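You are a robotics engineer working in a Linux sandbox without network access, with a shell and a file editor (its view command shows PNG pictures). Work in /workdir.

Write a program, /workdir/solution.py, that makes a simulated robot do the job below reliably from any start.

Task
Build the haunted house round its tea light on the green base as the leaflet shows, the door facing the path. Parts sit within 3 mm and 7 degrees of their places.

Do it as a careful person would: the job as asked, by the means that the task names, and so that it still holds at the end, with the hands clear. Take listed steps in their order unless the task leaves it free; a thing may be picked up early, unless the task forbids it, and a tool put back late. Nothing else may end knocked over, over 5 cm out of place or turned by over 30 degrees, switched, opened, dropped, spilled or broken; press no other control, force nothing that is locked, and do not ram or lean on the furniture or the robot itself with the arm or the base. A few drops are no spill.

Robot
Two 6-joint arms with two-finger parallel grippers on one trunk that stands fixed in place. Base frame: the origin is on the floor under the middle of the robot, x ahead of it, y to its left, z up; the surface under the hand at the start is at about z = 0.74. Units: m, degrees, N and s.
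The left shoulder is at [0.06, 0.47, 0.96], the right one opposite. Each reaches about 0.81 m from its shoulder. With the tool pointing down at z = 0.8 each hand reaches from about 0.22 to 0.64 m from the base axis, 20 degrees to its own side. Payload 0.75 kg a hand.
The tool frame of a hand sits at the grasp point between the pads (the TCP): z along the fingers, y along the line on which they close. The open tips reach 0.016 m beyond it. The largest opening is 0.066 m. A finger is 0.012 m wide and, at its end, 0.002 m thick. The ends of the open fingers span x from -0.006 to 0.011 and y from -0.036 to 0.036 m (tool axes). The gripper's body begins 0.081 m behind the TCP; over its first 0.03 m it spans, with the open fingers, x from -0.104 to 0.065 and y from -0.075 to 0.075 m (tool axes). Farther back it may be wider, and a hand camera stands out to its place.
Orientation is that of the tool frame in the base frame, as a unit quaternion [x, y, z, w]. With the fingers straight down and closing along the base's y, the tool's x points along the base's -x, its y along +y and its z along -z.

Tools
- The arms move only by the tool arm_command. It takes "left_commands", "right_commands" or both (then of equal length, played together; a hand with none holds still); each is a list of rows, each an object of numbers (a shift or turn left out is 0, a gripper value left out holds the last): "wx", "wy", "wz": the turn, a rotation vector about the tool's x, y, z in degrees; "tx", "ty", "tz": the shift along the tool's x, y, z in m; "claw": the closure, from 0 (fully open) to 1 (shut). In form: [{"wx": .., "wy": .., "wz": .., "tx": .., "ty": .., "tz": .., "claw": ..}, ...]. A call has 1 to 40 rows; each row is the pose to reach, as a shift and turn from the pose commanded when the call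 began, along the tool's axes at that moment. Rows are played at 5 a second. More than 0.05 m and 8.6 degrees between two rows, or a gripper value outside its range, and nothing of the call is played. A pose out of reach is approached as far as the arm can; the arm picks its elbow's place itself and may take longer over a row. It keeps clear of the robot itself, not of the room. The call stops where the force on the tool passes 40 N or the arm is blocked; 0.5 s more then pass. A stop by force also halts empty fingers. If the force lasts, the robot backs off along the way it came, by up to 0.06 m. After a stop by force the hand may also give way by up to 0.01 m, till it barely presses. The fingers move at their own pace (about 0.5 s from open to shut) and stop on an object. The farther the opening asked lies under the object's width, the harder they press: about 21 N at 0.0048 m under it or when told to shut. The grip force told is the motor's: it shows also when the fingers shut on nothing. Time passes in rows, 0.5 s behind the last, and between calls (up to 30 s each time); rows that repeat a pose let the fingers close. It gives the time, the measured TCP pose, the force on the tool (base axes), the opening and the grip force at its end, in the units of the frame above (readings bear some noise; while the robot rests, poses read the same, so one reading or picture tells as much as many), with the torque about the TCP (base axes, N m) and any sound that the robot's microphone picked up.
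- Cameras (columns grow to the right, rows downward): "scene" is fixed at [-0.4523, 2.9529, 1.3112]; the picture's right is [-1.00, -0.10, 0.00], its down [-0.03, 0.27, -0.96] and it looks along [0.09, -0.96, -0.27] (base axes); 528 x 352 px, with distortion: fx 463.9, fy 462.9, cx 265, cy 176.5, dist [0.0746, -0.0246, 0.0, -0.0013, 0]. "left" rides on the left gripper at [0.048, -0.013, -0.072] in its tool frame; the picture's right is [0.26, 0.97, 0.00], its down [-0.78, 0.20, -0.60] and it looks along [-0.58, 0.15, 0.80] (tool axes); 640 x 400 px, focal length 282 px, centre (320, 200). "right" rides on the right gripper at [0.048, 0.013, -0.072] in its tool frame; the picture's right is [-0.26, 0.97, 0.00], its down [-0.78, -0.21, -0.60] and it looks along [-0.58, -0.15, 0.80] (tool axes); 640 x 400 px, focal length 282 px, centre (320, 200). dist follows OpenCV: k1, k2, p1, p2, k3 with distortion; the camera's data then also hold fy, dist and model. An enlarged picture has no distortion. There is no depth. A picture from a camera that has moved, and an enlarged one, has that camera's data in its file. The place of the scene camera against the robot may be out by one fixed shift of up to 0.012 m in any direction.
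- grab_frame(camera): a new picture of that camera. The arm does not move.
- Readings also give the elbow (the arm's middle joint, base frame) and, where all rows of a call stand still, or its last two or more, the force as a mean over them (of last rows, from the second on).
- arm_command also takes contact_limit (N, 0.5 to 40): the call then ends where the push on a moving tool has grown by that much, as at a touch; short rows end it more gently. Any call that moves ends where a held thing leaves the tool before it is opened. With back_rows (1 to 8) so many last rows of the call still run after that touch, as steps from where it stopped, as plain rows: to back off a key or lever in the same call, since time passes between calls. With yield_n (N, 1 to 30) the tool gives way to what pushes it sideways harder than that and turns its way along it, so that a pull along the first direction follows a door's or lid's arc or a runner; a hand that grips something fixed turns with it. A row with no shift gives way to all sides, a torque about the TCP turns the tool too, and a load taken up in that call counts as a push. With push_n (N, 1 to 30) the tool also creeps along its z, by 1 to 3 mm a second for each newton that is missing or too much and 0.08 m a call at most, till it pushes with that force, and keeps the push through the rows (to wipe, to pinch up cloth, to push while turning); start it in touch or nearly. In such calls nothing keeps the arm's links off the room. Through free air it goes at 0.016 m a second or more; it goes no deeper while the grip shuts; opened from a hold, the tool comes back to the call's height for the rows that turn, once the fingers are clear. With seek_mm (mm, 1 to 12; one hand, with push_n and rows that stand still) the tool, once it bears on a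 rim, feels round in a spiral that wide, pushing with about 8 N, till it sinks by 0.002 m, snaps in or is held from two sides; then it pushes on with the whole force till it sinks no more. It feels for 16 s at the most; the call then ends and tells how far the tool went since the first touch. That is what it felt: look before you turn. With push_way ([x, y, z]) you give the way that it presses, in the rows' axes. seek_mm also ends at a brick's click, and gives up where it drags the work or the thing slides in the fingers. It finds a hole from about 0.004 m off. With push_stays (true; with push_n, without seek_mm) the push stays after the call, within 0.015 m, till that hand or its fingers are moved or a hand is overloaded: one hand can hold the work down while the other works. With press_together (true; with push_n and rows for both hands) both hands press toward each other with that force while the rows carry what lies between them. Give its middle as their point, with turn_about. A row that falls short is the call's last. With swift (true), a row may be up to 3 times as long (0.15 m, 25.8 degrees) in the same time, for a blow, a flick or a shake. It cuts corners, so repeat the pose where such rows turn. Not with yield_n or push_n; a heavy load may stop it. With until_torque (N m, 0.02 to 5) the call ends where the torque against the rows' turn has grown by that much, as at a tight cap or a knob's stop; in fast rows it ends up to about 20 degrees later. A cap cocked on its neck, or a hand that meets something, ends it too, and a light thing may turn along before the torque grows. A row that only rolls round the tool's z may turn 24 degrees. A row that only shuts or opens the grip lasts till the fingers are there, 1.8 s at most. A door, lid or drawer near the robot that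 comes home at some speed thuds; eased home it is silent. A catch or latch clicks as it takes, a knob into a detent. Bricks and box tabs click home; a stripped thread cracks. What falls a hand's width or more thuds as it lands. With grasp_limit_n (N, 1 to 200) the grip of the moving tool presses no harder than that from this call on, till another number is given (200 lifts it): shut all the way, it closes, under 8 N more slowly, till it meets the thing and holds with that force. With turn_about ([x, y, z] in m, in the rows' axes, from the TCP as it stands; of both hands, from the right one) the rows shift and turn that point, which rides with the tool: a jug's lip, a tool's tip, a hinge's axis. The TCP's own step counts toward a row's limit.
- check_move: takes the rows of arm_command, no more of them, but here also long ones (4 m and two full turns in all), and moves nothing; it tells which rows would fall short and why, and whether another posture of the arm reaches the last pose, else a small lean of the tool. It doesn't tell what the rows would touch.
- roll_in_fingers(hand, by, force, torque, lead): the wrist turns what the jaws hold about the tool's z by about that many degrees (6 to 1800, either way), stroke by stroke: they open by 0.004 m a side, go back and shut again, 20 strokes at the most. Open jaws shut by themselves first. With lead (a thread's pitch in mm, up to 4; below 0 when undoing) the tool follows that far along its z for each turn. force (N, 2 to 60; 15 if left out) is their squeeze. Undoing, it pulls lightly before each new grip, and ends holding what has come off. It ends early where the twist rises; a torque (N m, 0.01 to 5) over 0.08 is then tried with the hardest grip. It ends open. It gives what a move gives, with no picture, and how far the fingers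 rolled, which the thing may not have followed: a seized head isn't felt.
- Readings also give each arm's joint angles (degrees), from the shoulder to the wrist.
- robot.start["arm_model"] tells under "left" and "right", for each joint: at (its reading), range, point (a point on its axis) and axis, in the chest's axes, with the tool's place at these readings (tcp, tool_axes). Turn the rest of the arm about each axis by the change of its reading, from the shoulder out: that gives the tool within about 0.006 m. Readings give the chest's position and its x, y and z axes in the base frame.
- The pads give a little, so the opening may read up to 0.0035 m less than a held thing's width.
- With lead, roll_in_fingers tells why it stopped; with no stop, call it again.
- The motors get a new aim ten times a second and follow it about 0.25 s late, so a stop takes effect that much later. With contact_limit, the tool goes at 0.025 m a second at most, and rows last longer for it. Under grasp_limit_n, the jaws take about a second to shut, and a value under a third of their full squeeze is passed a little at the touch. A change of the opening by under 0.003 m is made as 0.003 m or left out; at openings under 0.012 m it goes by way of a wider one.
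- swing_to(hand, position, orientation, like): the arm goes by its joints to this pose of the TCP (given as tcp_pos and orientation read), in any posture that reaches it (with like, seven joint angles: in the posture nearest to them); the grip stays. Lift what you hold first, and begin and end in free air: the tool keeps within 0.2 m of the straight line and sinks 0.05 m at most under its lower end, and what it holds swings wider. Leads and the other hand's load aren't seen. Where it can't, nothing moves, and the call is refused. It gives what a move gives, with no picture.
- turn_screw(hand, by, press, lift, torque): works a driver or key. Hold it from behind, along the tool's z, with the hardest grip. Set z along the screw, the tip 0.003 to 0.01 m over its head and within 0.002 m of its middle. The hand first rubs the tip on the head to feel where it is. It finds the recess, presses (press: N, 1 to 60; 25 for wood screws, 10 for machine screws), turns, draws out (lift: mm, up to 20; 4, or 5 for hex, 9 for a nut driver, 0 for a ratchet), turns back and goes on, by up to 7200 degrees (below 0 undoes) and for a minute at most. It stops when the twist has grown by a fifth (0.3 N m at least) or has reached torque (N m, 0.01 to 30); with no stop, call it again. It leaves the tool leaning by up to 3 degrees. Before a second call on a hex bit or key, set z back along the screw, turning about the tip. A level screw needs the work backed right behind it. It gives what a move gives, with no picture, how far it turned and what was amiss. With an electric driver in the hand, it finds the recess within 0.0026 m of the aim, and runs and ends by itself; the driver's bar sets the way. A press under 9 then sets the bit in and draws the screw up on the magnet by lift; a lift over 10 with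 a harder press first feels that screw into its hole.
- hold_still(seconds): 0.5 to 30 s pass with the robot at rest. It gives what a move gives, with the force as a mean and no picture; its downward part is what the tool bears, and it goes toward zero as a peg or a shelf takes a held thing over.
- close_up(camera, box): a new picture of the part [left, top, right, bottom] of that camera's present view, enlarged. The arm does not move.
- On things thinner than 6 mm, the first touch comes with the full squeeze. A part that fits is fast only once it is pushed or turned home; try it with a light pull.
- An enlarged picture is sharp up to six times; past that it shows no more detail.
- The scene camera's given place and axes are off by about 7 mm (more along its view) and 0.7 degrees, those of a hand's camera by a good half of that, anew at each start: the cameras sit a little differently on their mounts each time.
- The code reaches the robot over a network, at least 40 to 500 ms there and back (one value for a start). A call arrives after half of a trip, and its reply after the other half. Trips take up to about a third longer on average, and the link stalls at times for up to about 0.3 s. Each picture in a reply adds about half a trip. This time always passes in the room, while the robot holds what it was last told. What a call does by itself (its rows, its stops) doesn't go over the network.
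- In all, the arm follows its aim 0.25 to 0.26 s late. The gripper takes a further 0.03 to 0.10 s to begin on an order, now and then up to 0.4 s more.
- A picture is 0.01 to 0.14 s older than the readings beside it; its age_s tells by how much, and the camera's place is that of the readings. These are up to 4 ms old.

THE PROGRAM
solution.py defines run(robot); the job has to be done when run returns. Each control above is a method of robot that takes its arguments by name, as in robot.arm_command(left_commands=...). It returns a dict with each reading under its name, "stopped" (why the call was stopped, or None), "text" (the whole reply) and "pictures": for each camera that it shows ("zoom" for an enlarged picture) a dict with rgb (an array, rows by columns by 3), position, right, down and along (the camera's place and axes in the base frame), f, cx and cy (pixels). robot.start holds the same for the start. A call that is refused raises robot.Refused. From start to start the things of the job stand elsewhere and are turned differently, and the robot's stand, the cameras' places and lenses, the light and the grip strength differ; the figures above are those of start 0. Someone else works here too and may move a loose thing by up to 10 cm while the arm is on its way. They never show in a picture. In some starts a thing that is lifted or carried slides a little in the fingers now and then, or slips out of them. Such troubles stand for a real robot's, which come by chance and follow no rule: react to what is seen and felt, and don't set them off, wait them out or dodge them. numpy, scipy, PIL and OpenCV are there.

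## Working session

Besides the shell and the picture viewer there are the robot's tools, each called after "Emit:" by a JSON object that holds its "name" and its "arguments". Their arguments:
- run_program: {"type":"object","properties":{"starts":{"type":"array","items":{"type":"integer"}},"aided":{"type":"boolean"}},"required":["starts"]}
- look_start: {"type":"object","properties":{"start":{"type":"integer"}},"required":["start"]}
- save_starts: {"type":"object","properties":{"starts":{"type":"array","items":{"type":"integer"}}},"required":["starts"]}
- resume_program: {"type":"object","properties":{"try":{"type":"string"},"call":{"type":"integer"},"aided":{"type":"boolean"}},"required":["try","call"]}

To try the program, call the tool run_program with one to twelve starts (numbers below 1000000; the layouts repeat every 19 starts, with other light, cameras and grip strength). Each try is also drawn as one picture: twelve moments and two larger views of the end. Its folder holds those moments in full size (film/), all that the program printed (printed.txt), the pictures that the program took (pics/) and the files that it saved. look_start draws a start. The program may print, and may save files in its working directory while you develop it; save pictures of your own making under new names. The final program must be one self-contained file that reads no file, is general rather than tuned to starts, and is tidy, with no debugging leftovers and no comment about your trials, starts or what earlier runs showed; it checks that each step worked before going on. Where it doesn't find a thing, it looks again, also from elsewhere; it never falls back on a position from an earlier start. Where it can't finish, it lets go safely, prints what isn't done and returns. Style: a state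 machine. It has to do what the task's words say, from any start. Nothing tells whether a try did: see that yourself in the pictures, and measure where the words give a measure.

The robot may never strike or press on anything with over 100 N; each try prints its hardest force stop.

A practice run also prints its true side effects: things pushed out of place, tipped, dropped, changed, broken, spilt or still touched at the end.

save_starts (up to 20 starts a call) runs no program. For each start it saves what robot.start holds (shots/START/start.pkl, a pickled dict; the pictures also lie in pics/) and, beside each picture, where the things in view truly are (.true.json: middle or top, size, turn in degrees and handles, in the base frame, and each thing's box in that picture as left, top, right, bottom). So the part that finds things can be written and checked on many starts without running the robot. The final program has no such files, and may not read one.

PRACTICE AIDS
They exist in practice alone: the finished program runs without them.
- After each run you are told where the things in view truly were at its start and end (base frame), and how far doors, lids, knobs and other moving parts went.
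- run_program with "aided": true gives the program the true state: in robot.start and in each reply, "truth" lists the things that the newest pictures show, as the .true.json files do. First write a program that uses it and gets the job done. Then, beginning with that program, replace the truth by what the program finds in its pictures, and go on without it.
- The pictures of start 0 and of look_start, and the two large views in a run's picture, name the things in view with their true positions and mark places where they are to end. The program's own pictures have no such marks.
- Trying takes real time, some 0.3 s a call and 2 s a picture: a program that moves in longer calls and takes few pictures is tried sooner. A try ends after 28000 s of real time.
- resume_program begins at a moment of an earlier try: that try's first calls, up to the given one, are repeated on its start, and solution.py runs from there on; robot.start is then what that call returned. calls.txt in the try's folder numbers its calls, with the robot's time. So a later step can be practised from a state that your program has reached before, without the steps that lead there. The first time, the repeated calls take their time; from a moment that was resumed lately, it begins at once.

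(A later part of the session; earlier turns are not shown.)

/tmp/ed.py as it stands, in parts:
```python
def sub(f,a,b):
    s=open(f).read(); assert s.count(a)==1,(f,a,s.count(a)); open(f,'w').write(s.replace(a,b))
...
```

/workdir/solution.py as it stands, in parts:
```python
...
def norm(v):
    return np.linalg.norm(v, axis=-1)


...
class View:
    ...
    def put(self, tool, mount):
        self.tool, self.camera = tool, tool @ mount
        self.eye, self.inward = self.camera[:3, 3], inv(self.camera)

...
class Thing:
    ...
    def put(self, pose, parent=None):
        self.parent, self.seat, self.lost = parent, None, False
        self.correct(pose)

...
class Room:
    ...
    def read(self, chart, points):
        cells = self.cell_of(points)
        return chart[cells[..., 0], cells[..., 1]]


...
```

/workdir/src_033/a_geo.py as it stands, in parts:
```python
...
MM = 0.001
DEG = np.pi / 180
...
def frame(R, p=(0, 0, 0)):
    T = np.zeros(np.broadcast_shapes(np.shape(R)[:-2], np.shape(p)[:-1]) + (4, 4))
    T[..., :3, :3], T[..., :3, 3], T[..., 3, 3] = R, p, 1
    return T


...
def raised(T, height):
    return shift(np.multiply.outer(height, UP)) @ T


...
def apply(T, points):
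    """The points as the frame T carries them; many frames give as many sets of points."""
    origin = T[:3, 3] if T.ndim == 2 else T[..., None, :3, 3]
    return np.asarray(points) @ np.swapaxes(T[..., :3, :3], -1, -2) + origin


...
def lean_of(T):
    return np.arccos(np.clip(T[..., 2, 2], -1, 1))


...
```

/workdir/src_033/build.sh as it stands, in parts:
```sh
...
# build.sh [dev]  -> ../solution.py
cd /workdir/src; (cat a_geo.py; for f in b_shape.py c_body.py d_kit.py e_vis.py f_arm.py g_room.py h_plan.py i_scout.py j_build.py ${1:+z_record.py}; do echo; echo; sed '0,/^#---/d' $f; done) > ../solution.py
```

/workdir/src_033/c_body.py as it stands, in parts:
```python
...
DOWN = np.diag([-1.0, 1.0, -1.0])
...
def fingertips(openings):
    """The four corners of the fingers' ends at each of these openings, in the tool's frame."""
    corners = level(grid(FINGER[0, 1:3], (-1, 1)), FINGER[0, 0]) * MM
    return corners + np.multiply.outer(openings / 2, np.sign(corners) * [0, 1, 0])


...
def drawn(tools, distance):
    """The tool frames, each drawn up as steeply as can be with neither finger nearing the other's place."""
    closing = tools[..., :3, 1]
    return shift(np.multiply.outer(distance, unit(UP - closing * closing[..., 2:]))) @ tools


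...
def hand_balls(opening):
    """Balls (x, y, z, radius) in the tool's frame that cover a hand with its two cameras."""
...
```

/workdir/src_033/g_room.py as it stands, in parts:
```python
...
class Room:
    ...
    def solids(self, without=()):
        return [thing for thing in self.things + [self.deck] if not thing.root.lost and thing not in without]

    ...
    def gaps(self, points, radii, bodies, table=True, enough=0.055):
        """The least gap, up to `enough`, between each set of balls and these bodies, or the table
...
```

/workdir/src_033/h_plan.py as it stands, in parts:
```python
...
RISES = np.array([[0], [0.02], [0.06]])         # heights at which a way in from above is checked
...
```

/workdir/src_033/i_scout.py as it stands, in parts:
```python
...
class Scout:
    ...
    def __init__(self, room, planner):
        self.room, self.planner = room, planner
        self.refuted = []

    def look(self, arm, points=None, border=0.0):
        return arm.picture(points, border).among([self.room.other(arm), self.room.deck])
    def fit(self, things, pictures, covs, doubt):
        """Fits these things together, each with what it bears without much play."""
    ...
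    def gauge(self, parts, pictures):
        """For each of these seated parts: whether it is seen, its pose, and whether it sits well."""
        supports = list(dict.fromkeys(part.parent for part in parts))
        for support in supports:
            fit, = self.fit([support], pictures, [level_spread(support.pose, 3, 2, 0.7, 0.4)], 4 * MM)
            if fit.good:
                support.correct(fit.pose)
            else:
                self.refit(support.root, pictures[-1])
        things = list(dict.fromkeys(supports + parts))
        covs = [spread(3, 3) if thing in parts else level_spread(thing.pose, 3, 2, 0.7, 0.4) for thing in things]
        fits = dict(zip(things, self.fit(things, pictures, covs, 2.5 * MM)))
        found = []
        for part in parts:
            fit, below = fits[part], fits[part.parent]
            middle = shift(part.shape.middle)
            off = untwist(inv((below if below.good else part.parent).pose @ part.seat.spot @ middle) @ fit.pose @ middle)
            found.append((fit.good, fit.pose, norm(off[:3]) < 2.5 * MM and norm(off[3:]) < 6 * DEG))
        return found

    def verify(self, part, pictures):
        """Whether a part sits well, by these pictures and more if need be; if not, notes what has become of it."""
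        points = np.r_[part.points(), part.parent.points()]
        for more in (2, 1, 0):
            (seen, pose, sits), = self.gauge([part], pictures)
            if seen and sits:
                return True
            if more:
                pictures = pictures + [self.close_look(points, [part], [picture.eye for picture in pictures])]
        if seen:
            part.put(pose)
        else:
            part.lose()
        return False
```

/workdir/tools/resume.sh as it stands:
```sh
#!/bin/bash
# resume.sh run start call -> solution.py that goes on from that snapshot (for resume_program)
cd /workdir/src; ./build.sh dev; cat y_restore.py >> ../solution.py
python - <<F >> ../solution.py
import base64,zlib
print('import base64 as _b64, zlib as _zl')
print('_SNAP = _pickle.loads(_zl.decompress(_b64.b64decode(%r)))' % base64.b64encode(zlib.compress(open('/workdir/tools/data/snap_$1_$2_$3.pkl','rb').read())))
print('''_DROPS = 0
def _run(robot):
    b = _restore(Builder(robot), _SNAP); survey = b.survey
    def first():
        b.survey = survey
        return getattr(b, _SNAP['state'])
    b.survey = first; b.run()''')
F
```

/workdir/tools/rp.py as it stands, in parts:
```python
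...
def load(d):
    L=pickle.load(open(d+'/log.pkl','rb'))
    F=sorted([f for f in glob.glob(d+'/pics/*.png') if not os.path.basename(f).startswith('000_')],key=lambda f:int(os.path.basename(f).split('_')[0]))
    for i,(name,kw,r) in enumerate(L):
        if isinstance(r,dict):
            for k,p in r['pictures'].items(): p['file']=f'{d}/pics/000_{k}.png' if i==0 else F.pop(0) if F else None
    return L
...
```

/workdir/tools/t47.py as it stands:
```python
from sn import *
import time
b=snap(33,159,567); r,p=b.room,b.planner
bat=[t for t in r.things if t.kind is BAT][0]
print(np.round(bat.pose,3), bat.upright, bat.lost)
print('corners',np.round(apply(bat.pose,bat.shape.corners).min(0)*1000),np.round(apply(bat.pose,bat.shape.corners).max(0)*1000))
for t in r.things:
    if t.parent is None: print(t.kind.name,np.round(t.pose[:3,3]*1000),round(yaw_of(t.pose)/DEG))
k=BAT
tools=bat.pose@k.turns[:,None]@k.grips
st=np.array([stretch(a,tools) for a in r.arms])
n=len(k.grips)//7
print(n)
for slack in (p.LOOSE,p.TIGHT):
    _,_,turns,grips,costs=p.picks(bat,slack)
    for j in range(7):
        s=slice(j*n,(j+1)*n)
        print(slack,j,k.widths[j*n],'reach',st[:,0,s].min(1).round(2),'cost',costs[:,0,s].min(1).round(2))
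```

```bash
cd /workdir/tools; export OMP_NUM_THREADS=1; cat >> t47.py <<'E'
bodies=r.solids([bat])
np.set_printoptions(linewidth=200,suppress=True)
for j in (4,5,6):
  for slack in (p.LOOSE,p.TIGHT):
    for g in range(j*n,(j+1)*n):
        if st[:,0,g].min()<1 and g%2==0 and (g//2)%2==0:
            T=tools[0,g]; op=k.widths[g]+slack
            lifts=np.arange(0,8.6,.85)*MM
            tips=apply(drawn(T[None],lifts),fingertips(np.array([op])))
            tg=r.gaps(tips,np.zeros(4),bodies,True,2*MM).T[0]
            l=(tg-0.01*lifts).argmax(); T2=drawn(T[None],lifts)[l,0]
            balls=hand_balls(op); pts=apply(np.r_[drawn(T2[None],RISES[:2,0]),raised(drawn(T2[None],.02),RISES[2:]-.02)],balls[:,:3])
            per={t.kind.name:round(r.gaps(pts,balls[:,3],[t],False,6*MM).min()*1000,1) for t in bodies}
            print(j,slack,'tilt',round(lean_of(T@frame(DOWN))/DEG),'lift',round(lifts[l]*1000,1),'table',round(r.gaps(pts,balls[:,3],[],True,6*MM).min()*1000,1),{a:v for a,v in per.items() if v<6},'held',round(r.gaps(pts,balls[:,3],[bat],False,6*MM).min()*1000,1))
E
python t47.py | tail -n +26; grep -n "def hand_balls" -A28 ../src/c_body.py; grep -n "def fingertips" -A10 ../src/c_body.py; grep -n "^PAD" ../src/*.py
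```

```text
4 0.011 tilt 83 lift 3.4 table -51.0 {'base': np.float64(-23.6), 'post holder': np.float64(0.5), 'upper storey': np.float64(-26.5), 'roof': np.float64(-6.1), 'tea light': np.float64(-8.3), 'window wall': np.float64(-23.4)} held -5.7
4 0.011 tilt 64 lift 5.1 table -15.8 {'base': np.float64(-17.9), 'post holder': np.float64(0.2), 'upper storey': np.float64(-25.4), 'roof': np.float64(-14.8), 'window wall': np.float64(-17.5), 'gravestone': np.float64(5.0)} held -6.0
4 0.011 tilt 46 lift 6.8 table 2.9 {'base': np.float64(5.3), 'post holder': np.float64(-0.4), 'upper storey': np.float64(-4.5), 'roof': np.float64(-8.6), 'window wall': np.float64(-0.9), 'gravestone': np.float64(2.7)} held -0.7
4 0.011 tilt 30 lift 6.8 table 2.9 {'post holder': np.float64(0.7), 'upper storey': np.float64(3.2), 'gravestone': np.float64(-2.6)} held 1.9
4 0.011 tilt 27 lift 6.0 table 2.5 {'post holder': np.float64(-2.2), 'tree': np.float64(-9.8), 'gravestone': np.float64(-7.1)} held 2.6
4 0.011 tilt 42 lift 6.0 table 2.3 {'post holder': np.float64(-4.0), 'tree': np.float64(-15.0), 'gravestone': np.float64(-8.8)} held 1.5
4 0.011 tilt 60 lift 5.1 table -29.8 {'post holder': np.float64(-24.7), 'gravestone': np.float64(-7.3)} held 1.0
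4 0.011 tilt 78 lift 3.4 table -74.5 {'post holder': np.float64(-27.2), 'gravestone': np.float64(-7.6)} held 1.3
4 0.005 tilt 83 lift 1.7 table -52.6 {'base': np.float64(-25.2), 'post holder': np.float64(2.8), 'upper storey': np.float64(-27.9), 'roof': np.float64(-4.5), 'tea light': np.float64(-9.2), 'window wall': np.float64(-23.1)} held -6.8
4 0.005 tilt 64 lift 4.2 table -16.6 {'base': np.float64(-18.7), 'post holder': np.float64(2.0), 'upper storey': np.float64(-24.6), 'roof': np.float64(-15.6), 'tea light': np.float64(5.7), 'window wall': np.float64(-17.2)} held -6.8
4 0.005 tilt 46 lift 5.1 table 2.4 {'post holder': np.float64(2.4), 'upper storey': np.float64(-5.1), 'roof': np.float64(-7.0), 'window wall': np.float64(-2.0), 'gravestone': np.float64(5.1)} held -2.4
4 0.005 tilt 30 lift 5.1 table 2.4 {'post holder': np.float64(1.9), 'upper storey': np.float64(2.6), 'gravestone': np.float64(-0.5)} held -0.0
4 0.005 tilt 27 lift 5.1 table 2.7 {'post holder': np.float64(0.8), 'tree': np.float64(-10.6), 'gravestone': np.float64(-6.8)} held 2.0
4 0.005 tilt 42 lift 5.1 table 2.6 {'post holder': np.float64(-3.7), 'tree': np.float64(-15.1), 'gravestone': np.float64(-7.2)} held 1.3
4 0.005 tilt 60 lift 4.2 table -30.6 {'post holder': np.float64(-25.5), 'gravestone': np.float64(-6.3)} held 0.0
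4 0.005 tilt 78 lift 1.7 table -76.1 {'post holder': np.float64(-28.8), 'gravestone': np.float64(-4.2)} held -0.0
5 0.011 tilt 74 lift 6.0 table -33.5 {'base': np.float64(-16.9), 'post holder': np.float64(-2.8), 'upper storey': np.float64(-28.0), 'roof': np.float64(-23.1), 'window wall': np.float64(-20.8), 'gravestone': np.float64(2.2)} held -6.6
5 0.011 tilt 55 lift 7.6 table 2.5 {'base': np.float64(0.4), 'post holder': np.float64(-2.3), 'upper storey': np.float64(-16.5), 'roof': np.float64(-8.8), 'window wall': np.float64(-6.5), 'gravestone': np.float64(-0.2)} held 0.2
5 0.011 tilt 38 lift 7.6 table 2.2 {'post holder': np.float64(-0.6), 'upper storey': np.float64(-2.4), 'gravestone': np.float64(-4.5)} held 3.0
5 0.011 tilt 22 lift 6.8 table 2.4 {'post holder': np.float64(-1.5), 'tree': np.float64(-6.2), 'gravestone': np.float64(-6.7)} held 3.0
5 0.011 tilt 34 lift 7.6 table 2.5 {'post holder': np.float64(-3.3), 'tree': np.float64(-8.3), 'gravestone': np.float64(-6.9)} held 3.0
5 0.011 tilt 51 lift 7.6 table -6.2 {'post holder': np.float64(-18.5), 'gravestone': np.float64(-7.9)} held 3.0
5 0.011 tilt 69 lift 6.0 table -52.4 {'post holder': np.float64(-27.1), 'gravestone': np.float64(-4.1)} held 3.0
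5 0.011 tilt 88 lift 3.4 table -95.2 {'post holder': np.float64(-42.3), 'gravestone': np.float64(-1.5)} held 3.0
5 0.005 tilt 74 lift 4.2 table -35.1 {'base': np.float64(-18.5), 'post holder': np.float64(-0.8), 'upper storey': np.float64(-26.5), 'roof': np.float64(-21.9), 'window wall': np.float64(-21.4), 'gravestone': np.float64(2.9)} held -7.6
5 0.005 tilt 55 lift 6.0 table 0.9 {'base': np.float64(-1.2), 'post holder': np.float64(-0.1), 'upper storey': np.float64(-17.8), 'roof': np.float64(-9.4), 'window wall': np.float64(-7.2), 'gravestone': np.float64(0.1)} held -1.7
5 0.005 tilt 38 lift 6.8 table 2.5 {'post holder': np.float64(-0.3), 'upper storey': np.float64(-2.7), 'gravestone': np.float64(-2.9)} held 1.7
5 0.005 tilt 22 lift 6.0 table 2.6 {'post holder': np.float64(-1.0), 'tree': np.float64(-7.0), 'gravestone': np.float64(-6.8)} held 1.8
5 0.005 tilt 34 lift 6.8 table 2.7 {'post holder': np.float64(-0.5), 'tree': np.float64(-9.1), 'gravestone': np.float64(-7.2)} held -0.0
5 0.005 tilt 51 lift 6.0 table -7.8 {'post holder': np.float64(-20.1), 'gravestone': np.float64(-7.8)} held -0.0
5 0.005 tilt 69 lift 5.1 table -53.2 {'post holder': np.float64(-27.9), 'gravestone': np.float64(-3.5)} held -0.0
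5 0.005 tilt 88 lift 2.6 table -96.0 {'post holder': np.float64(-42.8), 'gravestone': np.float64(0.0)} held -0.0
6 0.011 tilt 83 lift 7.6 table -50.2 {'base': np.float64(-22.9), 'post holder': np.float64(-9.0), 'upper storey': np.float64(-23.3), 'roof': np.float64(-6.8), 'tea light': np.float64(3.7), 'window wall': np.float64(-19.9), 'gravestone': np.float64(-3.5)} held -2.6
6 0.011 tilt 64 lift 8.5 table -15.8 {'base': np.float64(-17.9), 'post holder': np.float64(-8.5), 'upper storey': np.float64(-25.3), 'roof': np.float64(-12.4), 'window wall': np.float64(-10.8), 'gravestone': np.float64(-6.3)} held -2.0
6 0.011 tilt 46 lift 8.5 table 0.3 {'post holder': np.float64(-5.4), 'upper storey': np.float64(-4.3), 'window wall': np.float64(2.9), 'gravestone': np.float64(-7.4)} held 5.5
6 0.011 tilt 30 lift 8.5 table 0.4 {'post holder': np.float64(-4.6), 'gravestone': np.float64(-7.3)} held 5.5
6 0.011 tilt 27 lift 8.5 table 0.7 {'post holder': np.float64(-4.4), 'tree': np.float64(-3.2), 'gravestone': np.float64(-8.3)} held 5.5
6 0.011 tilt 42 lift 8.5 table 0.5 {'post holder': np.float64(-6.7), 'gravestone': np.float64(-5.0)} held 5.5
6 0.011 tilt 60 lift 8.5 table -29.8 {'post holder': np.float64(-24.8), 'gravestone': np.float64(-2.7)} held 5.5
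6 0.011 tilt 78 lift 7.6 table -73.8 {'post holder': np.float64(-26.5), 'gravestone': np.float64(-2.0)} held 5.5
6 0.005 tilt 83 lift 6.8 table -51.0 {'base': np.float64(-23.7), 'post holder': np.float64(-6.5), 'upper storey': np.float64(-23.6), 'roof': np.float64(-6.0), 'tea light': np.float64(3.4), 'window wall': np.float64(-19.9), 'gravestone': np.float64(-1.0)} held -2.0
6 0.005 tilt 64 lift 8.5 table -15.8 {'base': np.float64(-17.9), 'post holder': np.float64(-5.7), 'upper storey': np.float64(-25.3), 'roof': np.float64(-12.4), 'window wall': np.float64(-10.8), 'gravestone': np.float64(-3.5)} held -2.0
6 0.005 tilt 46 lift 8.5 table 1.4 {'post holder': np.float64(-4.3), 'upper storey': np.float64(-4.3), 'window wall': np.float64(2.9), 'gravestone': np.float64(-6.1)} held 2.5
6 0.005 tilt 30 lift 8.5 table 1.5 {'post holder': np.float64(-2.0), 'gravestone': np.float64(-6.8)} held 2.5
6 0.005 tilt 27 lift 8.5 table 1.8 {'post holder': np.float64(-3.3), 'tree': np.float64(-3.2), 'gravestone': np.float64(-6.5)} held 2.5
6 0.005 tilt 42 lift 8.5 table 1.6 {'post holder': np.float64(-4.7), 'gravestone': np.float64(-4.2)} held 2.5
6 0.005 tilt 60 lift 8.5 table -29.8 {'post holder': np.float64(-24.8), 'gravestone': np.float64(0.1)} held 2.5
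6 0.005 tilt 78 lift 6.8 table -74.6 {'post holder': np.float64(-27.3), 'gravestone': np.float64(1.0)} held 2.5
140:def hand_balls(opening):
141-    """Balls (x, y, z, radius) in the tool's frame that cover a hand with its two cameras."""
142-    balls = [(0, y, -96, 24) for y in np.linspace(-55, 55, 6)]
143-    balls += [(x, y, -101, 26) for x in (-35, -60, -82) for y in (-10, 10)]
144-    balls += [(56, -14, -84, 19), (56, 14, -84, 19), (30, 0, -96, 22), *[(0, 0, z, 42) for z in (-130, -165, -200)]]
145-    for z in (16.4, 11, 5, -2, -10, -19, -29, -40, -52, -66):
146-        a, b, t = (np.interp(-z, -FINGER[:, 0], FINGER[:, k]) for k in (1, 2, 3))
147-        r = min(t / 2, 6)
148-        for x, y in grid(np.linspace(a + r / 2, b - r / 2, 3), np.unique([r, t - r])):
149-            balls += [(x, k * (opening / MM / 2 + y), min(z, 16.4 - r), r) for k in (-1, 1)]
150-    return np.array(balls) * MM
98:def fingertips(openings):
99-    """The four corners of the fingers' ends at each of these openings, in the tool's frame."""
100-    corners = level(grid(FINGER[0, 1:3], (-1, 1)), FINGER[0, 0]) * MM
101-    return corners + np.multiply.outer(openings / 2, np.sign(corners) * [0, 1, 0])
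102-
103-
104-def above(tools, height):
105-    """The tool frames, each raised as far as needed to keep its fingertips at this height."""
106-    return raised(tools, np.maximum(height - apply(tools, fingertips(0.0))[..., 2].min(-1), 0))
107-
108-
../src/c_body.py:14:PAD = np.array([0.003, 0.0, 0.008])             # where the fingers hold, in the tool's frame
```

```bash
cd /workdir/tools; cat fallen.py; cat dry.py; grep -h DROPPED ../runs/03*/trace.txt | wc -l
```

```text
"""planning only: fallen.py [k=kindprefix] [s=seed] layouts: each part falls somewhere on its way; can it be brought home?"""
from sim import *
import j_build as J
from j_build import *
from scipy.optimize import minimize
OPT=dict(a.split('=') for a in sys.argv[1:] if '=' in a); SEED=int(OPT.get('s',0))
def fall(room,thing,a,c,rng):
    k=thing.kind; low=[r for r in k.rests if apply(r,k.shape.corners)[:,2].max()<.02] if k in (POST,BAT,TREE,STONE,WALL,DOOR) else k.rests
    B=k.balls[k.balls[:,3]<2*MM,:3]; B=np.r_[B,k.shape.filling(5*MM)] if k not in(STOREY,ROOF) else np.r_[B,k.balls[:,:3]]; com=k.shape.filling(k.shape.radius/12).mean(0); bodies=room.solids([thing])
    for _ in range(50):
        at=a+(c-a)*rng.random()+rng.normal(0,.025,3); at[2]=TABLE; r=k.rests[0] if k in (STOREY,ROOF,LIGHT) and rng.random()<.4 else low[rng.integers(len(low))]
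        T=frame(rz(rng.random()*6.3),at)@r; near=[b for b in bodies if norm(apply(b.pose,b.shape.middle)-at)<b.shape.radius+k.shape.radius+.02]
        pen=lambda T:np.maximum(-room.gaps(apply(T,B)[:,None],np.zeros(1),near,True,.002),0)
        h=next((h for h in np.arange(0,.021,.001) if pen(raised(T,h)).max()<.3*MM),None)
        if h is None or at[0]<.22: continue
        if h==0: return T
        C=raised(T,h)@shift(com); P=lambda v:shift([0,0,v[0]*MM])@shift(C[:3,3])@frame(Rotation.from_rotvec(np.r_[v[1:],0]*.03).as_matrix()@C[:3,:3])@shift(-com)
        v=minimize(lambda v:v[0]+5*((pen(P(v))/MM)**2).sum(),np.zeros(3),method='Nelder-Mead',options=dict(initial_simplex=np.r_[[np.zeros(3)],-2*np.eye(3)],maxfev=400)).x
        return P(v)
def scenarios(n):
    room=room_of(n); rng=np.random.default_rng(n+100*SEED); cache=f'data/fall_{n}_{SEED}.pkl'; falls=pickle.load(open(cache,'rb')) if os.path.exists(cache) else {}
    class R: start=pickle.load(open(f'/workdir/shots/{n}/start.pkl','rb')); Refused=KeyError
    def travel(s,route,pace=.04,opening=None): s.q=np.array(route[-1])
    def grip(s,o): s.width=o or b.move.width; s.opening=s.width
    def to(s,tip,goal,*a): s.q=s.chain.joints(shift(goal-apply(s.pose,tip))@s.pose); return 0
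    Arm.travel,Arm.grip,Arm.home_in,Arm.lower,Arm.relax=travel,grip,to,to,lambda s:0
    Scout.look=lambda *a:None; Scout.refit=lambda *a:True; Scout.gauge=lambda s,parts,p:[(1,0,1)]*len(parts); Scout.sight=lambda s,*m:(1,1)
    pl=Planner(room); i=0
    for m in pl.arrangement(): do(m)
    while room.steps_left():
        seats=room.steps_left()[0]; m=pl.hardest_move(seats); thing=m.thing if m else room.spare(seats[0].kind)[0]; seat=m.seat if m else seats[0]; k=thing.kind; i+=1
        if i not in falls: falls[i]=fall(room,thing,thing.pose[:3,3].copy(),seat.pose[:3,3],rng); pickle.dump(falls,open(cache,'wb'))
        T=falls[i]
        if T is not None and re.match(OPT.get('k',''),k.name) and int(OPT.get('i',i))==i:
            with room.supposing():
                thing.put(T); b=Builder(R); b.room=room; b.planner=Planner(room); b.scout=Scout(room,b.planner); b.calibration.views=[1]; b.chores=[]; log=[]; t0=time.time()
                for x in room.arms: x.q=aside(x); x.load=None; x.opening=WIDEST
                if 'i' in OPT: pickle.dump((n,i),open('/tmp/sc.pkl','wb')); exec(open(OPT['x']).read(),dict(globals(),**locals()))
                def logged(name):
                    f=getattr(b,name)
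                    def g():
                        m=b.move; log.append(f"{'>' if name=='offer' else m.thing.kind.name[:4]} {m.arm.side[0]}{m.cost:.1f} w{m.width*1000:.0f}{'t'*bool(m.opening-m.width<.006)} {tilt(m.pick):.0f}{'s'*bool(m.seat)}"); return f()
                    setattr(b,name,g)
                logged('approach'); logged('offer'); ch=b.choose
                b.choose=lambda: None if thing not in room.spare(k) else ch()
                b.report=lambda:None; b.setback=lambda reason,st,sb=b.setback:(log.append(str(reason)[-18:]),sb(reason,st))[1]; J.print=lambda *a:None
                b.survey=b.choose; b.run()
                print(n,i,'OK  ' if thing not in room.spare(k) else 'FAIL',k.name,'l%.0f'%(lean_of(T)/DEG),(apply(T,k.shape.middle)*1000).round(),'%.0fs'%(time.time()-t0),'|'.join(log[:7]),flush=True)
            for x in room.arms: x.load=None; x.opening=WIDEST
        thing.settle(seat)
for n in [int(a) for a in sys.argv[1:] if '=' not in a]: scenarios(n)
"""the whole state machine on a true room with a perfect arm and no vision: tests ways"""
from sim import *
import j_build as J, f_arm
from j_build import *
def dry(n):
    room=room_of(n)
    class R: start=pickle.load(open(f'/workdir/shots/{n}/start.pkl','rb')); Refused=KeyError
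    b=Builder(R); b.room=room; b.planner=Planner(room); b.scout=Scout(room,b.planner); b.calibration.views=[1]; st=dict(calls=0,noway=0,rot=0,mingap=1)
    def travel(s,route,pace=.04,opening=None):
        st['calls']+=1; st['rot']+=np.abs(np.diff(np.r_[[s.q],route],axis=0)).max(1).sum(); s.q=np.array(route[-1])
        P,r=s.chain.body(s.q,s.balls()); st['mingap']=min(st['mingap'],room.gaps(P,r,[room.other(s)],False))
    def grip(s,o): s.width=o or b.move.width; s.opening=s.width
    def to(s,tip,goal,*a): s.q=s.chain.joints(shift(goal-apply(s.pose,tip))@s.pose); return 0
    Arm.travel,Arm.grip,Arm.home_in,Arm.lower,Arm.relax=travel,grip,to,to,lambda s:0
    Scout.look=lambda *a:None; Scout.refit=lambda *a:True; Scout.recheck=lambda *a:True; Scout.gauge=lambda s,parts,p:[(1,0,1)]*len(parts)
    def sight(s,*a):
        m=b.move
        P=np.r_[m.thing.points()]; st.setdefault('seen',[]).append(room.other(m.arm).view().among(room.solids([m.thing])+[m.arm]).sees(P).mean()); return 1,1
    Scout.sight=sight
    def insp(s): s.unsure=False; return s.choose if room.steps_left() else s.park
    Builder.inspect=insp
    way=Planner.way
    def w(s,a,g):
        o=way(s,a,g); st['noway']+=not o; return o
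    b.planner.way=lambda a,g:w(b.planner,a,g)
    low=b.planner.low_route; st['low']=[]
    def lw(a,s,g):
        t=time.time(); r=low(a,s,g); z=apply(a.chain.tool(np.array([s]+(r or [g])))@a.load.place,a.load.shape.corners)[...,2].min(1)-TABLE
        st['low'].append(f"{a.load.kind.name[:4]}:{'' if r else 'NO '}{z.mean()*1000:.0f}/{z.max()*1000:.0f}/{time.time()-t:.1f}s"); return r
    b.planner.low_route=lw
    if os.environ.get('V'):
        ap=b.approach
        def approach():
            m=b.move; print(f' {time.time()-t0:.0f}s',m.thing.kind.name,m.arm.side,'%.2f'%m.cost,'w%.0f'%(m.width*1000),'tilt %.0f>%.0f'%(tilt(m.pick),tilt(m.seat.pose@m.grip) if m.seat else 0),m.thing.pose[:3,3]*1000,'l%.0f'%(lean_of(m.thing.pose)/DEG),'->',m.seat.pose[:3,3]*1000,'l%.0f'%(lean_of(m.seat.pose)/DEG),flush=True); return ap()
        b.approach=approach
    b.survey=b.choose; t0=time.time(); b.run()
    print(n,'calls',st['calls'],'noway',st['noway'],'rot %.0f'%(st['rot']/DEG),'mingap %.0f'%(st['mingap']*1000),'seen',np.array(st.get('seen',[])).round(1),'%.0fs'%(time.time()-t0),' '.join(st['low']),'site',room.base.pose[:2,3]*1000,flush=True)
for n in map(int,sys.argv[1:]): dry(n)
24
```

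```bash
cd /workdir/tools; export OMP_NUM_THREADS=1; ls data | grep fall_ | tr '\n' ' '; (timeout 3000 python fallen.py s=3 0 1 2 3 4 5 6 7 8 9 > /tmp/fa.txt 2>&1 &) ; (timeout 3000 python fallen.py s=3 10 11 12 13 14 15 16 17 18 > /tmp/fb.txt 2>&1 &); sleep 120; cat /tmp/fa.txt /tmp/fb.txt | cut -c1-150
```

```text
fall_0_0.pkl fall_10_0.pkl fall_11_0.pkl fall_1_0.pkl fall_2_0.pkl fall_3_0.pkl fall_4_0.pkl fall_5_0.pkl fall_6_0.pkl fall_7_0.pkl fall_8_0.pkl fall_9_0.pkl 0 1 OK   tea light l131 [297.  51. 766.] 23s tea  l2.1 w37 7|> r1.6 w37 131
0 2 OK   post l70 [432. -47. 760.] 13s post l0.2 w16 40s
0 3 OK   post l90 [341.  36. 762.] 11s post l0.8 w16 60s
0 4 OK   post l90 [ 516. -261.  762.] 9s post r0.9 w16 30s
0 5 OK   post l90 [ 444. -267.  762.] 7s post r0.7 w16 40s
0 6 OK   window wall l90 [347. 111. 743.] 19s wind l3.6 w63t 0|> r1.6 w5 90
0 7 OK   window wall l90 [335. 132. 743.] 11s wind l3.5 w63t 0|> r1.5 w5 90
0 8 OK   window wall l90 [390. 113. 743.] 11s wind l4.0 w63t 0|> r2.0 w5 90
10 1 OK   tea light l96 [365. 197. 757.] 22s chim r0.0 w15 0s|base l0.0 w55t 0s|tea  l1.6 w37 54s
10 2 OK   post l90 [480.  63. 748.] 27s chim r0.0 w15 0s|base l0.0 w55t 0s|post l0.7 w16 30s
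10 3 FAIL post l90 [ 623. -146.  762.] 47s post r0.2 w16 30s|post r0.3 w16 50s
10 4 OK   post l90 [489. -28. 748.] 7s post r0.7 w16 30s
```

```bash
cd /workdir; cat src/f_arm.py
```

```text
from e_vis import *
#---
# ---------------------------------------------------------------- calibration

class Calibration:
    """The errors of both arms, found from views of the base."""

    DOUBT = np.r_[np.radians([0.6, 0.6, 0.6, 1.2, 1.2, 3.5]), np.tile(np.repeat([3 * MM, 0.4 * DEG], 3), 2)]
    OWN = {'left': np.arange(18), 'right': np.arange(18, 36)}

    def __init__(self):
        self.forget()

    def forget(self):
        self.views = []                         # (side, joints, base as seen, covariance)
        self.adopt(np.zeros(36), None, None)

    def adopt(self, errors, base, cov):
        self.errors, self.base, self.cov = errors, base, cov
        self.chains = {side: Chain(side, errors[self.OWN[side]]) for side in SIDES}

    def rates(self, side, q, seen):
        """The base's pose by one view, its derivatives by the unknowns, and which these are."""
        chain = self.chains[side]
        tool, points, axes = chain.links(q)
        pose = tool @ chain.mount @ seen
        J = np.c_[motion(pose, points, axes), adjoint(inv(pose) @ tool), adjoint(inv(pose) @ chain.root)]
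        return pose, np.c_[J, -np.eye(6)[:, [0, 1, 5]]], np.r_[self.OWN[side], 36:39]

    def add(self, picture, fit):
        """Takes in a view of the base, unless it disagrees with the others."""
        before = self.errors, self.base, self.cov
        if not self.views:
            self.base = levelled(fit.pose)
        self.views.append((picture.side, picture.q, picture.inward @ fit.pose, fit.cov + picture.jitter(fit.pose)))
        agrees = self.solve() < 30
        if not agrees:
            self.views.pop()
            self.adopt(*before)
        return agrees

    def solve(self):
        """Fits all views together and returns the misfit of the last."""
        prior = np.r_[np.tile(self.DOUBT, 2) ** -2.0, 1, 1, 1]
        for _ in range(4):
            H, g = np.diag(prior), prior * np.r_[self.errors, 0, 0, 0]
            for side, q, seen, cov in self.views:
                pose, J, used = self.rates(side, q, seen)
                e, W = untwist(inv(self.base) @ pose), np.linalg.inv(cov)
                H[np.ix_(used, used)] += J.T @ W @ J
                g[used] += J.T @ W @ e
            step = -np.linalg.solve(H, g)
            self.adopt(self.errors + step[:36], self.base @ frame(rz(step[38]), (*step[36:38], 0)), np.linalg.inv(H))
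        return e @ W @ e

    def worth(self, side, q):
        """How much a view of the base from this posture would tell."""
        chain = self.chains[side]
        _, J, used = self.rates(side, q, inv(chain.tool(q) @ chain.mount) @ self.base)
        return np.linalg.slogdet(J @ self.cov[np.ix_(used, used)] @ J.T + spread(0.3, 0.07))[1]


# ---------------------------------------------------------------- an arm

class Trouble(Exception):
    """A move ended early or can't be made."""


class Arm:
    """One arm. Its frames are true ones, but `aim`, the commanded one, is as the robot reckons."""

    # How far each joint stays beyond its aim while its angle rises and while it falls.
    LAG = np.radians([[-0.14, 0.35, -0.05, -0.15, -0.21, -0.16], [0.14, 2.4, 0.75, 0.15, 0.21, 0.16]])
    READ = [0, 1, 3, 4, 5, 6]
    berth = 0.03                                # room to be left round it

    def __init__(self, robot, side, calibration):
        self.robot, self.side, self.calibration, self.plain = robot, side, calibration, Chain(side)
        self.signs = np.array([-1, 1, 1, -1, 1, -1]) if side == 'left' else np.ones(6)
        self.note(robot.start)
        self.aim, self.lag = self.plain.tool(self.q), self.LAG
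        self.skews = np.zeros((0, 8))
        self.opening, self.white = self.width, np.float32([185, 175, 165])
        self.load, self.doubt = None, 0.0       # what it holds, and how far that may be from where it seems

    def note(self, reply):
        side = self.side
        read = frame(Rotation.from_quat(reply[side + '_orientation']).as_matrix(), reply[side + '_tcp_pos'])
        self.q = self.plain.sharpen(np.radians(reply[side + '_joint angles'])[self.READ] * self.signs, read)
        self.width, self.borne = reply[side + '_width'], reply[side + '_contact_force'][2]

    @property
    def chain(self):
        return self.calibration.chains[self.side]

    @property
    def pose(self):
        return self.chain.tool(self.q)

    @property
    def shape(self):
        return self.shape_at(self.q)

    def shape_at(self, q):
        tool, points, _ = self.chain.links(q)
        return arm_shape(apply(inv(tool), points[2])).join(finger_shape(self.opening), np.eye(4))

    def balls(self):
        """Balls round the hand and what it holds, in the tool's frame."""
        if not self.load:
            return np.unique(np.r_[hand_balls(self.opening), hand_balls(WIDEST)], axis=0)
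        held = self.load.kind.balls
        return np.r_[hand_balls(self.opening), np.c_[apply(self.load.place, held[:, :3]), held[:, 3] + self.doubt]]

    def swing(self, posture):
        """Goes by the joints, which also makes the commanded pose a known one."""
        q, like = posture - self.LAG.mean(0), np.zeros(7)
        self.aim, self.lag = self.plain.tool(q), self.LAG
        like[self.READ] = np.degrees(q) * self.signs
        self.note(self.robot.swing_to(hand=self.side, position=self.aim[:3, 3].tolist(), like=like.tolist(),
                                      orientation=Rotation.from_matrix(self.aim[:3, :3]).as_quat().tolist()))

    def play(self, aims, opening=None):
        """Commands these poses in turn; an opening of 0 grips, and leaves the fingers as they stop."""
        for first in range(0, len(aims), 40):
            part = aims[first:first + 40]
            values = (untwist(inv(self.aim) @ part) / np.r_[1, 1, 1, DEG, DEG, DEG]).round(7).tolist()
            rows = [dict(zip(('tx', 'ty', 'tz', 'wx', 'wy', 'wz'), v)) for v in values]
            if opening is not None:
                rows = [dict(row, claw=float(np.clip(1 - opening / WIDEST, 0, 1))) for row in rows]
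            reply = self.robot.arm_command(**{self.side + '_commands': rows})
            self.note(reply)
            self.aim = part[-1]
            if opening is not None:
                self.opening = opening or self.width + MM
            failed = reply['stopped'] or np.abs(self.q - self.plain.joints(self.aim)).max() > 8 * DEG
            if failed or 'out of reach' in reply['text']:
                self.swing(self.q)
            if failed:
                raise Trouble(reply['stopped'] or 'the arm fell short')
            if self.load and not self.holds():
                raise Trouble(f'the {self.load.kind.name} has slipped out')
            if self.load and self.width < self.opening - 2 * MM:
                self.opening = self.width + MM

    def holds(self):
        return self.width > max(1.5 * MM, 0.5 * self.opening - MM)

    def grip(self, opening):
        self.play(self.aim[None], opening)

    def relax(self):
        """Aims where the arm is, so that it presses on nothing."""
        self.play(self.plain.tool(np.linspace(self.plain.joints(self.aim), self.q - self.lag.mean(0), 3)[1:]))

    def travel(self, route, pace=0.04, opening=None):
        """Goes through these postures, straight in the joints, aiming off by their lag."""
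        corners, q = [self.plain.joints(self.aim)], self.q
        for goal in route:
            lag = np.where(np.abs(goal - q) < 0.1 * DEG, np.clip(q - corners[-1], *self.LAG), np.where(goal > q, *self.LAG))
            corners += [q - lag, goal - lag]
            q = goal
        dense = np.concatenate([np.linspace(a, b, 30) for a, b in zip(corners, corners[1:])])
        frames = self.plain.tool(dense)
        moves = untwist(inv(frames[:-1]) @ frames[1:])
        gone = np.r_[0, np.cumsum(np.maximum(norm(moves[:, :3]) / pace, norm(moves[:, 3:]) / (3.3 * pace)) + 1e-9)]
        rows = np.arange(1, np.ceil(gone[-1]) + 3)
        speed = np.minimum(np.minimum(rows, rows[::-1]), 3)
        at = np.r_[np.cumsum(speed) / speed.sum(), 1] * gone[-1]
        self.lag = self.LAG
        self.play(self.plain.tool(np.array([np.interp(at, gone, joint) for joint in dense.T]).T), opening)

    def glide(self, goal):
        """Goes slowly and straight to a tool frame close by."""
        here = self.pose
        self.travel(self.chain.joints(here @ twist(np.linspace(0, untwist(inv(here) @ goal), 5)[1:])), 0.012)

    def shift_for(self, tip, goal):
        """The shift of the aim that is likeliest to bring a point of the tool to the goal, given
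        the joints' slack, and that the arm strays the more the farther its aim is shifted."""
        best = goal - apply(self.pose, tip)
        aimed = self.plain.joints(shift(best) @ self.aim)
        tool, points, axes = self.plain.links(aimed)
        per_shift = np.linalg.solve(motion(shift(tool[:3, 3]), points, axes), np.eye(6)[:, :3]).T
        offset, near, heading = aimed - best @ per_shift, np.clip(self.q, *(aimed + self.lag)), rz(aimed[0]).T
        tool, points, axes = self.chain.links(near)
        at, astray = apply(tool, tip), unit([[1, 1, 1], [1, -1, -1], [-1, 1, -1], [-1, -1, 1]]) @ heading
        for spans, counts in (((7, 3, 26), (15, 5, 35)), ((0.8, 0.9, 1), (7, 7, 7))):
            ways = best + MM * grid(*[np.linspace(-a, a, n) for a, n in zip(spans, counts)]) @ heading
            strays = np.sqrt(0.3 * MM * np.minimum(norm(ways) + MM, 7 * MM))
            q = offset + (ways + strays[:, None] * astray[:, None]) @ per_shift
            miss = at + (np.clip(self.q, q + self.lag[0], q + self.lag[1]) - near) @ np.cross(axes, at - points) - goal
            best = ways[((miss ** 2).sum(-1).mean(0) + 0.005 * MM * norm(ways)).argmin()]
        return best

    def slide(self, tip, goal):
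        """Brings a point of the tool to the goal without turning the aim, which is the arm's
        quietest way to move, and learns the joints' lag on the way."""
        way, before = self.shift_for(tip, goal), self.q
        rows = int(max(norm(goal - apply(self.pose, tip)) / (5 * MM), norm(way) / 0.04)) + 1
        self.play(shift(np.linspace(0, way, rows + 1)[1:]) @ self.aim)
        lag, moved = self.q - self.plain.joints(self.aim), self.q - before
        self.lag = self.lag + np.where(np.abs(moved) > 0.08 * DEG, (lag - np.where(moved > 0, *self.lag)) / 2, 0)
        self.lag = self.lag + lag - np.clip(lag, *self.lag)

    def home_in(self, tip, goal, within):
        """Comes down to the goal in ever smaller steps, till the point is that close or is borne."""
        free = self.borne
        for tries in range(10):
            miss = apply(self.pose, tip) - goal
            if max(norm(miss[:2]), abs(miss[2]) / 1.4) < within * max(tries / 4, 1) or self.borne - free > 7:
                break
            self.slide(tip, drawn(frame(self.pose[:3, :3], goal), np.clip(0.4 * miss[2] - 2 * MM, 0, 10 * MM))[:3, 3])

    def lower(self, tip, goal, entry):
        """Lets a point of the tool down to the goal, in small steps near a rim that lies `entry`
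        over it, and stops where something bears the tool. Tells the height that is left."""
        miss, free, urge, leeway = apply(self.pose, tip) - goal, self.borne, 0.0, 0.8 * MM
        for _ in range(30):
            over = miss[2] - entry
            inside = over < -2 * MM
            caught = inside or over < -0.7 * MM and norm(miss[:2]) < 2 * MM
            if over > 2 * MM:
                free = self.borne
            bearable = 4 if not caught else 5.5 if miss[2] > 12 * MM else 9
            if miss[2] < 0.8 * MM or self.borne - free > bearable or urge > (6 if caught else 3) * MM:
                break
            step = min(miss[2], 15 * MM, -2 * over) if inside else max(1.3 * MM, 0.45 * over, over - 12 * MM)
            astray = norm(miss[:2]) > leeway and over > -0.5 * MM and over - step < 1.5 * MM
            if astray:
                step, leeway = max(over - 1.5 * MM, 0), leeway + 0.08 * MM
            self.slide(tip, goal + (miss[2] - step - urge * (not astray)) * UP)
            before, miss = miss, apply(self.pose, tip) - goal
            urge = 0.0 if before[2] - miss[2] > 0.4 * MM else urge + 0.8 * MM * (not astray)
        return miss[2]

    def feel(self):
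        """Feels round for the slot on whose rim the held part stands, and pushes the part in."""
        rows, down = [{'tz': 0.0}] * 2, (-self.pose[2, :3]).round(4).tolist()
        self.note(self.robot.arm_command(**{self.side + '_commands': rows}, push_n=8, seek_mm=3, push_way=down))
        self.swing(self.q)

    def view(self, q=None):
        return View(self.chain.tool(self.q if q is None else q), self.chain.mount, finger_shape(self.opening))

    def posture_in(self, data):
        """The posture in which a picture was taken, to which the arm may have crept. The camera's pose
        is given with steady offsets, on the tool and in the room, which are learnt and taken off."""
        u, _, vt = np.linalg.svd(np.c_[data['right'], data['down'], data['along']])
        read = self.plain.tool(self.q) @ self.plain.mount
        skew = untwist(inv(read) @ frame(u @ vt, data['position'])).reshape(2, 3).T
        self.skews = np.r_[self.skews, np.c_[np.eye(3), read[:3, :3].T, skew]]
        steady = self.skews[-3:, :6] @ np.linalg.lstsq(self.skews[:, :6], self.skews[:, 6:], rcond=0.01)[0]
        return self.plain.sharpen(self.q, read @ twist((skew - steady).T.ravel()) @ inv(self.plain.mount))

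    def picture(self, points=None, border=0.0):
        """A new picture, enlarged to these points with a border round them."""
        zoom, view = 1, self.view()
        if points is not None:
            uv = view.project(points)
            pad = border * view.scale(points.mean(0))
            low, high = np.clip([uv.min(0) - pad, uv.max(0) + pad], 0, view.size)
            zoom = min(*view.size / np.maximum(high - low, 1), 5, 3.3 / MM / view.scale(points.mean(0)))
        if zoom < 1.2:
            data = self.robot.grab_frame(camera=self.side)['pictures'][self.side]
        else:
            half = view.size / zoom / 2
            middle = np.clip((low + high) / 2, half, view.size - half)
            box = np.r_[middle - half, middle + half].round().astype(int).tolist()
            data = self.robot.close_up(camera=self.side, box=box)['pictures']['zoom']
        q = self.posture_in(data)
        picture = Picture(data, self.side, q, self.chain.tool(q), self.chain.mount, view.fingers, self.white)
        self.white = picture.white
        return picture
```

```bash
cd /workdir/tools; export OMP_NUM_THREADS=1; cat t46.py; python t46.py 29 32 33 2>&1 | cut -c1-220 | tail -30
```

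```text
"""t46.py runs...: what the check after each release measured"""
import glob,re,sys,numpy as np,collections
S=collections.defaultdict(list)
for run in sys.argv[1:]:
  for d in sorted(glob.glob(f'../runs/{int(run):03d}_*')):
    try: T=open(d+'/trace.txt').read().split('\n')
    except: continue
    chk=False; last=None
    for l in T:
        if '== approach' in l: ap=l
        if '==' in l:
            if chk and last: S[last[0]].append((d[8:],*last[1:],re.search(r'(left|right) cost \S+ tilt \d+',ap).group(0)))
            chk='== check' in l; last=None
        m=re.search(r'fit ([a-z ]+): s(\S+) n\d+ d\[(.*?)\]\[(.*?)\]',l)
        if chk and m: last=(m[1],float(m[2]),np.array(m[3].split(),float),np.array(m[4].split(),float))
for k,v in S.items():
    lean=np.array([np.hypot(*x[3][:2]) for x in v]); print(k,len(v),'lean pct',np.percentile(lean,[50,75,90,100]).round(1))
    for x,a in zip(v,lean):
        if a>2.8: print('     ',*x)
tea light 42 lean pct [0.4 0.6 0.8 1. ]
base 34 lean pct [0.  0.1 0.2 0.2]
post 143 lean pct [0.2 0.4 0.6 1.4]
window wall 109 lean pct [0.4 0.7 1.2 3.7]
      029_start131 0.73 [-0.1  3.8 -0.2] [ 3.7 -0.1  0.2] left cost 0.16 tilt 20
      029_start142 0.79 [ 0.4  4.  -0.1] [ 3.5 -0.2 -0.2] left cost 0.00 tilt 0
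door wall 36 lean pct [0.3 0.5 0.7 0.9]
upper storey 36 lean pct [0.2 0.3 0.3 0.5]
roof 38 lean pct [0.1 0.3 0.5 0.8]
chimney 77 lean pct [0.4 0.6 0.7 1.5]
bat 35 lean pct [0.2 0.4 0.9 5.5]
      032_start145 0.86 [0.1 0.5 0. ] [ 3.6 -0.1 -0.1] right cost 0.14 tilt 30
      033_start163 0.83 [-0.2  0.9  0.2] [5.5 0.1 0. ] right cost 0.67 tilt 30
tree 35 lean pct [0.5 1.1 1.6 2.4]
gravestone 35 lean pct [0.5 0.7 0.8 1.9]
```

```bash
cd /workdir/src; exec 2>&1; python - <<'E'
exec(open('/tmp/ed.py').read())
sub('i_scout.py','''        self.refuted = []

    def look''','''        self.refuted = []                       # where things have been looked for in vain
        self.lean = 3.5 * DEG                   # how far a part may lean; more after each that was set right

    def look''')
sub('i_scout.py','''            found.append((fit.good, fit.pose, norm(off[:3]) < 2.5 * MM and norm(off[3:]) < 6 * DEG))''',
'''            sits = norm(off[:3]) < 2.5 * MM and norm(off[3:]) < 6 * DEG and norm(off[3:5]) < self.lean
            found.append((fit.good, fit.pose, sits))''')
sub('i_scout.py','''        if seen:
            part.put(pose)
        else:''','''        if seen:
            part.put(pose)
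            self.lean += 0.7 * DEG
        else:''')
E
cd ../tools; ./resume.sh 33 163 543; sed -n 535,550p ../runs/033_start163/calls.txt | cut -c1-150; grep -n "^ 54[0-9]" ../runs/033_start163/trace.txt | cut -c1-160; wc -c ../solution.py; python -c "
import pickle; s=pickle.load(open('data/snap_33_163_543.pkl','rb')); print(s['state'], s['builder'])"
```

```text
535 955.2 s arm_command
536 956.1 s arm_command
537 956.9 s arm_command
538 957.9 s arm_command
539 958.7 s arm_command
540 959.5 s arm_command
541 960.5 s arm_command
542 962.7 s arm_command
543 963.9 s arm_command
544 964.0 s grab_frame
545 964.2 s close_up
546 970.0 s arm_command
547 980.0 s arm_command
548 981.2 s arm_command
549 983.3 s arm_command
550 986.9 s arm_command
352: 540    lower e10 left -0.1 n11 [-0.4 -0.6 4.6]0.0 [0.0 0.0 1.3]-1.1 [0.2 0.2 0.9]0.1 [0.2 0.1 0.8]0.0 [0.1 0.2 0.3]1.2 [-0.1 -0.0 -0.6]1.2 [-0.2 0.0 -0.7]0
353: 540 == release t=960 cpu=192
354: 543 == check t=964 cpu=192
355: 545    fit roof: s0.92 n355 d[-0.1 -0.1 0.1][0.2 -0.1 -0.0]
356: 545    fit roof: s0.93 n351 d[0.1 0.1 -0.3][-0.1 0.1 0.0]
357: 545    fit bat: s0.83 n274 d[-0.2 0.9 0.2][5.5 0.1 0.0]
358: 545    gauge 11
359: 545 == choose t=964 cpu=193
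360: 545 == approach t=964 cpu=193 tree left cost 0.17 tilt 30 w 8+11 at [273.4 -127.7 744.1] -97 to [328.7 102.0 744.3]
361: 545    no way left [-5 29 71 -62 92 -145] [-66 53 63 -22 41 47]
189981 ../solution.py
check {'ready': True, 'misleading': [], 'attempts': 1, 'setbacks': 0, 'unsure': False, 'ending': False}
```

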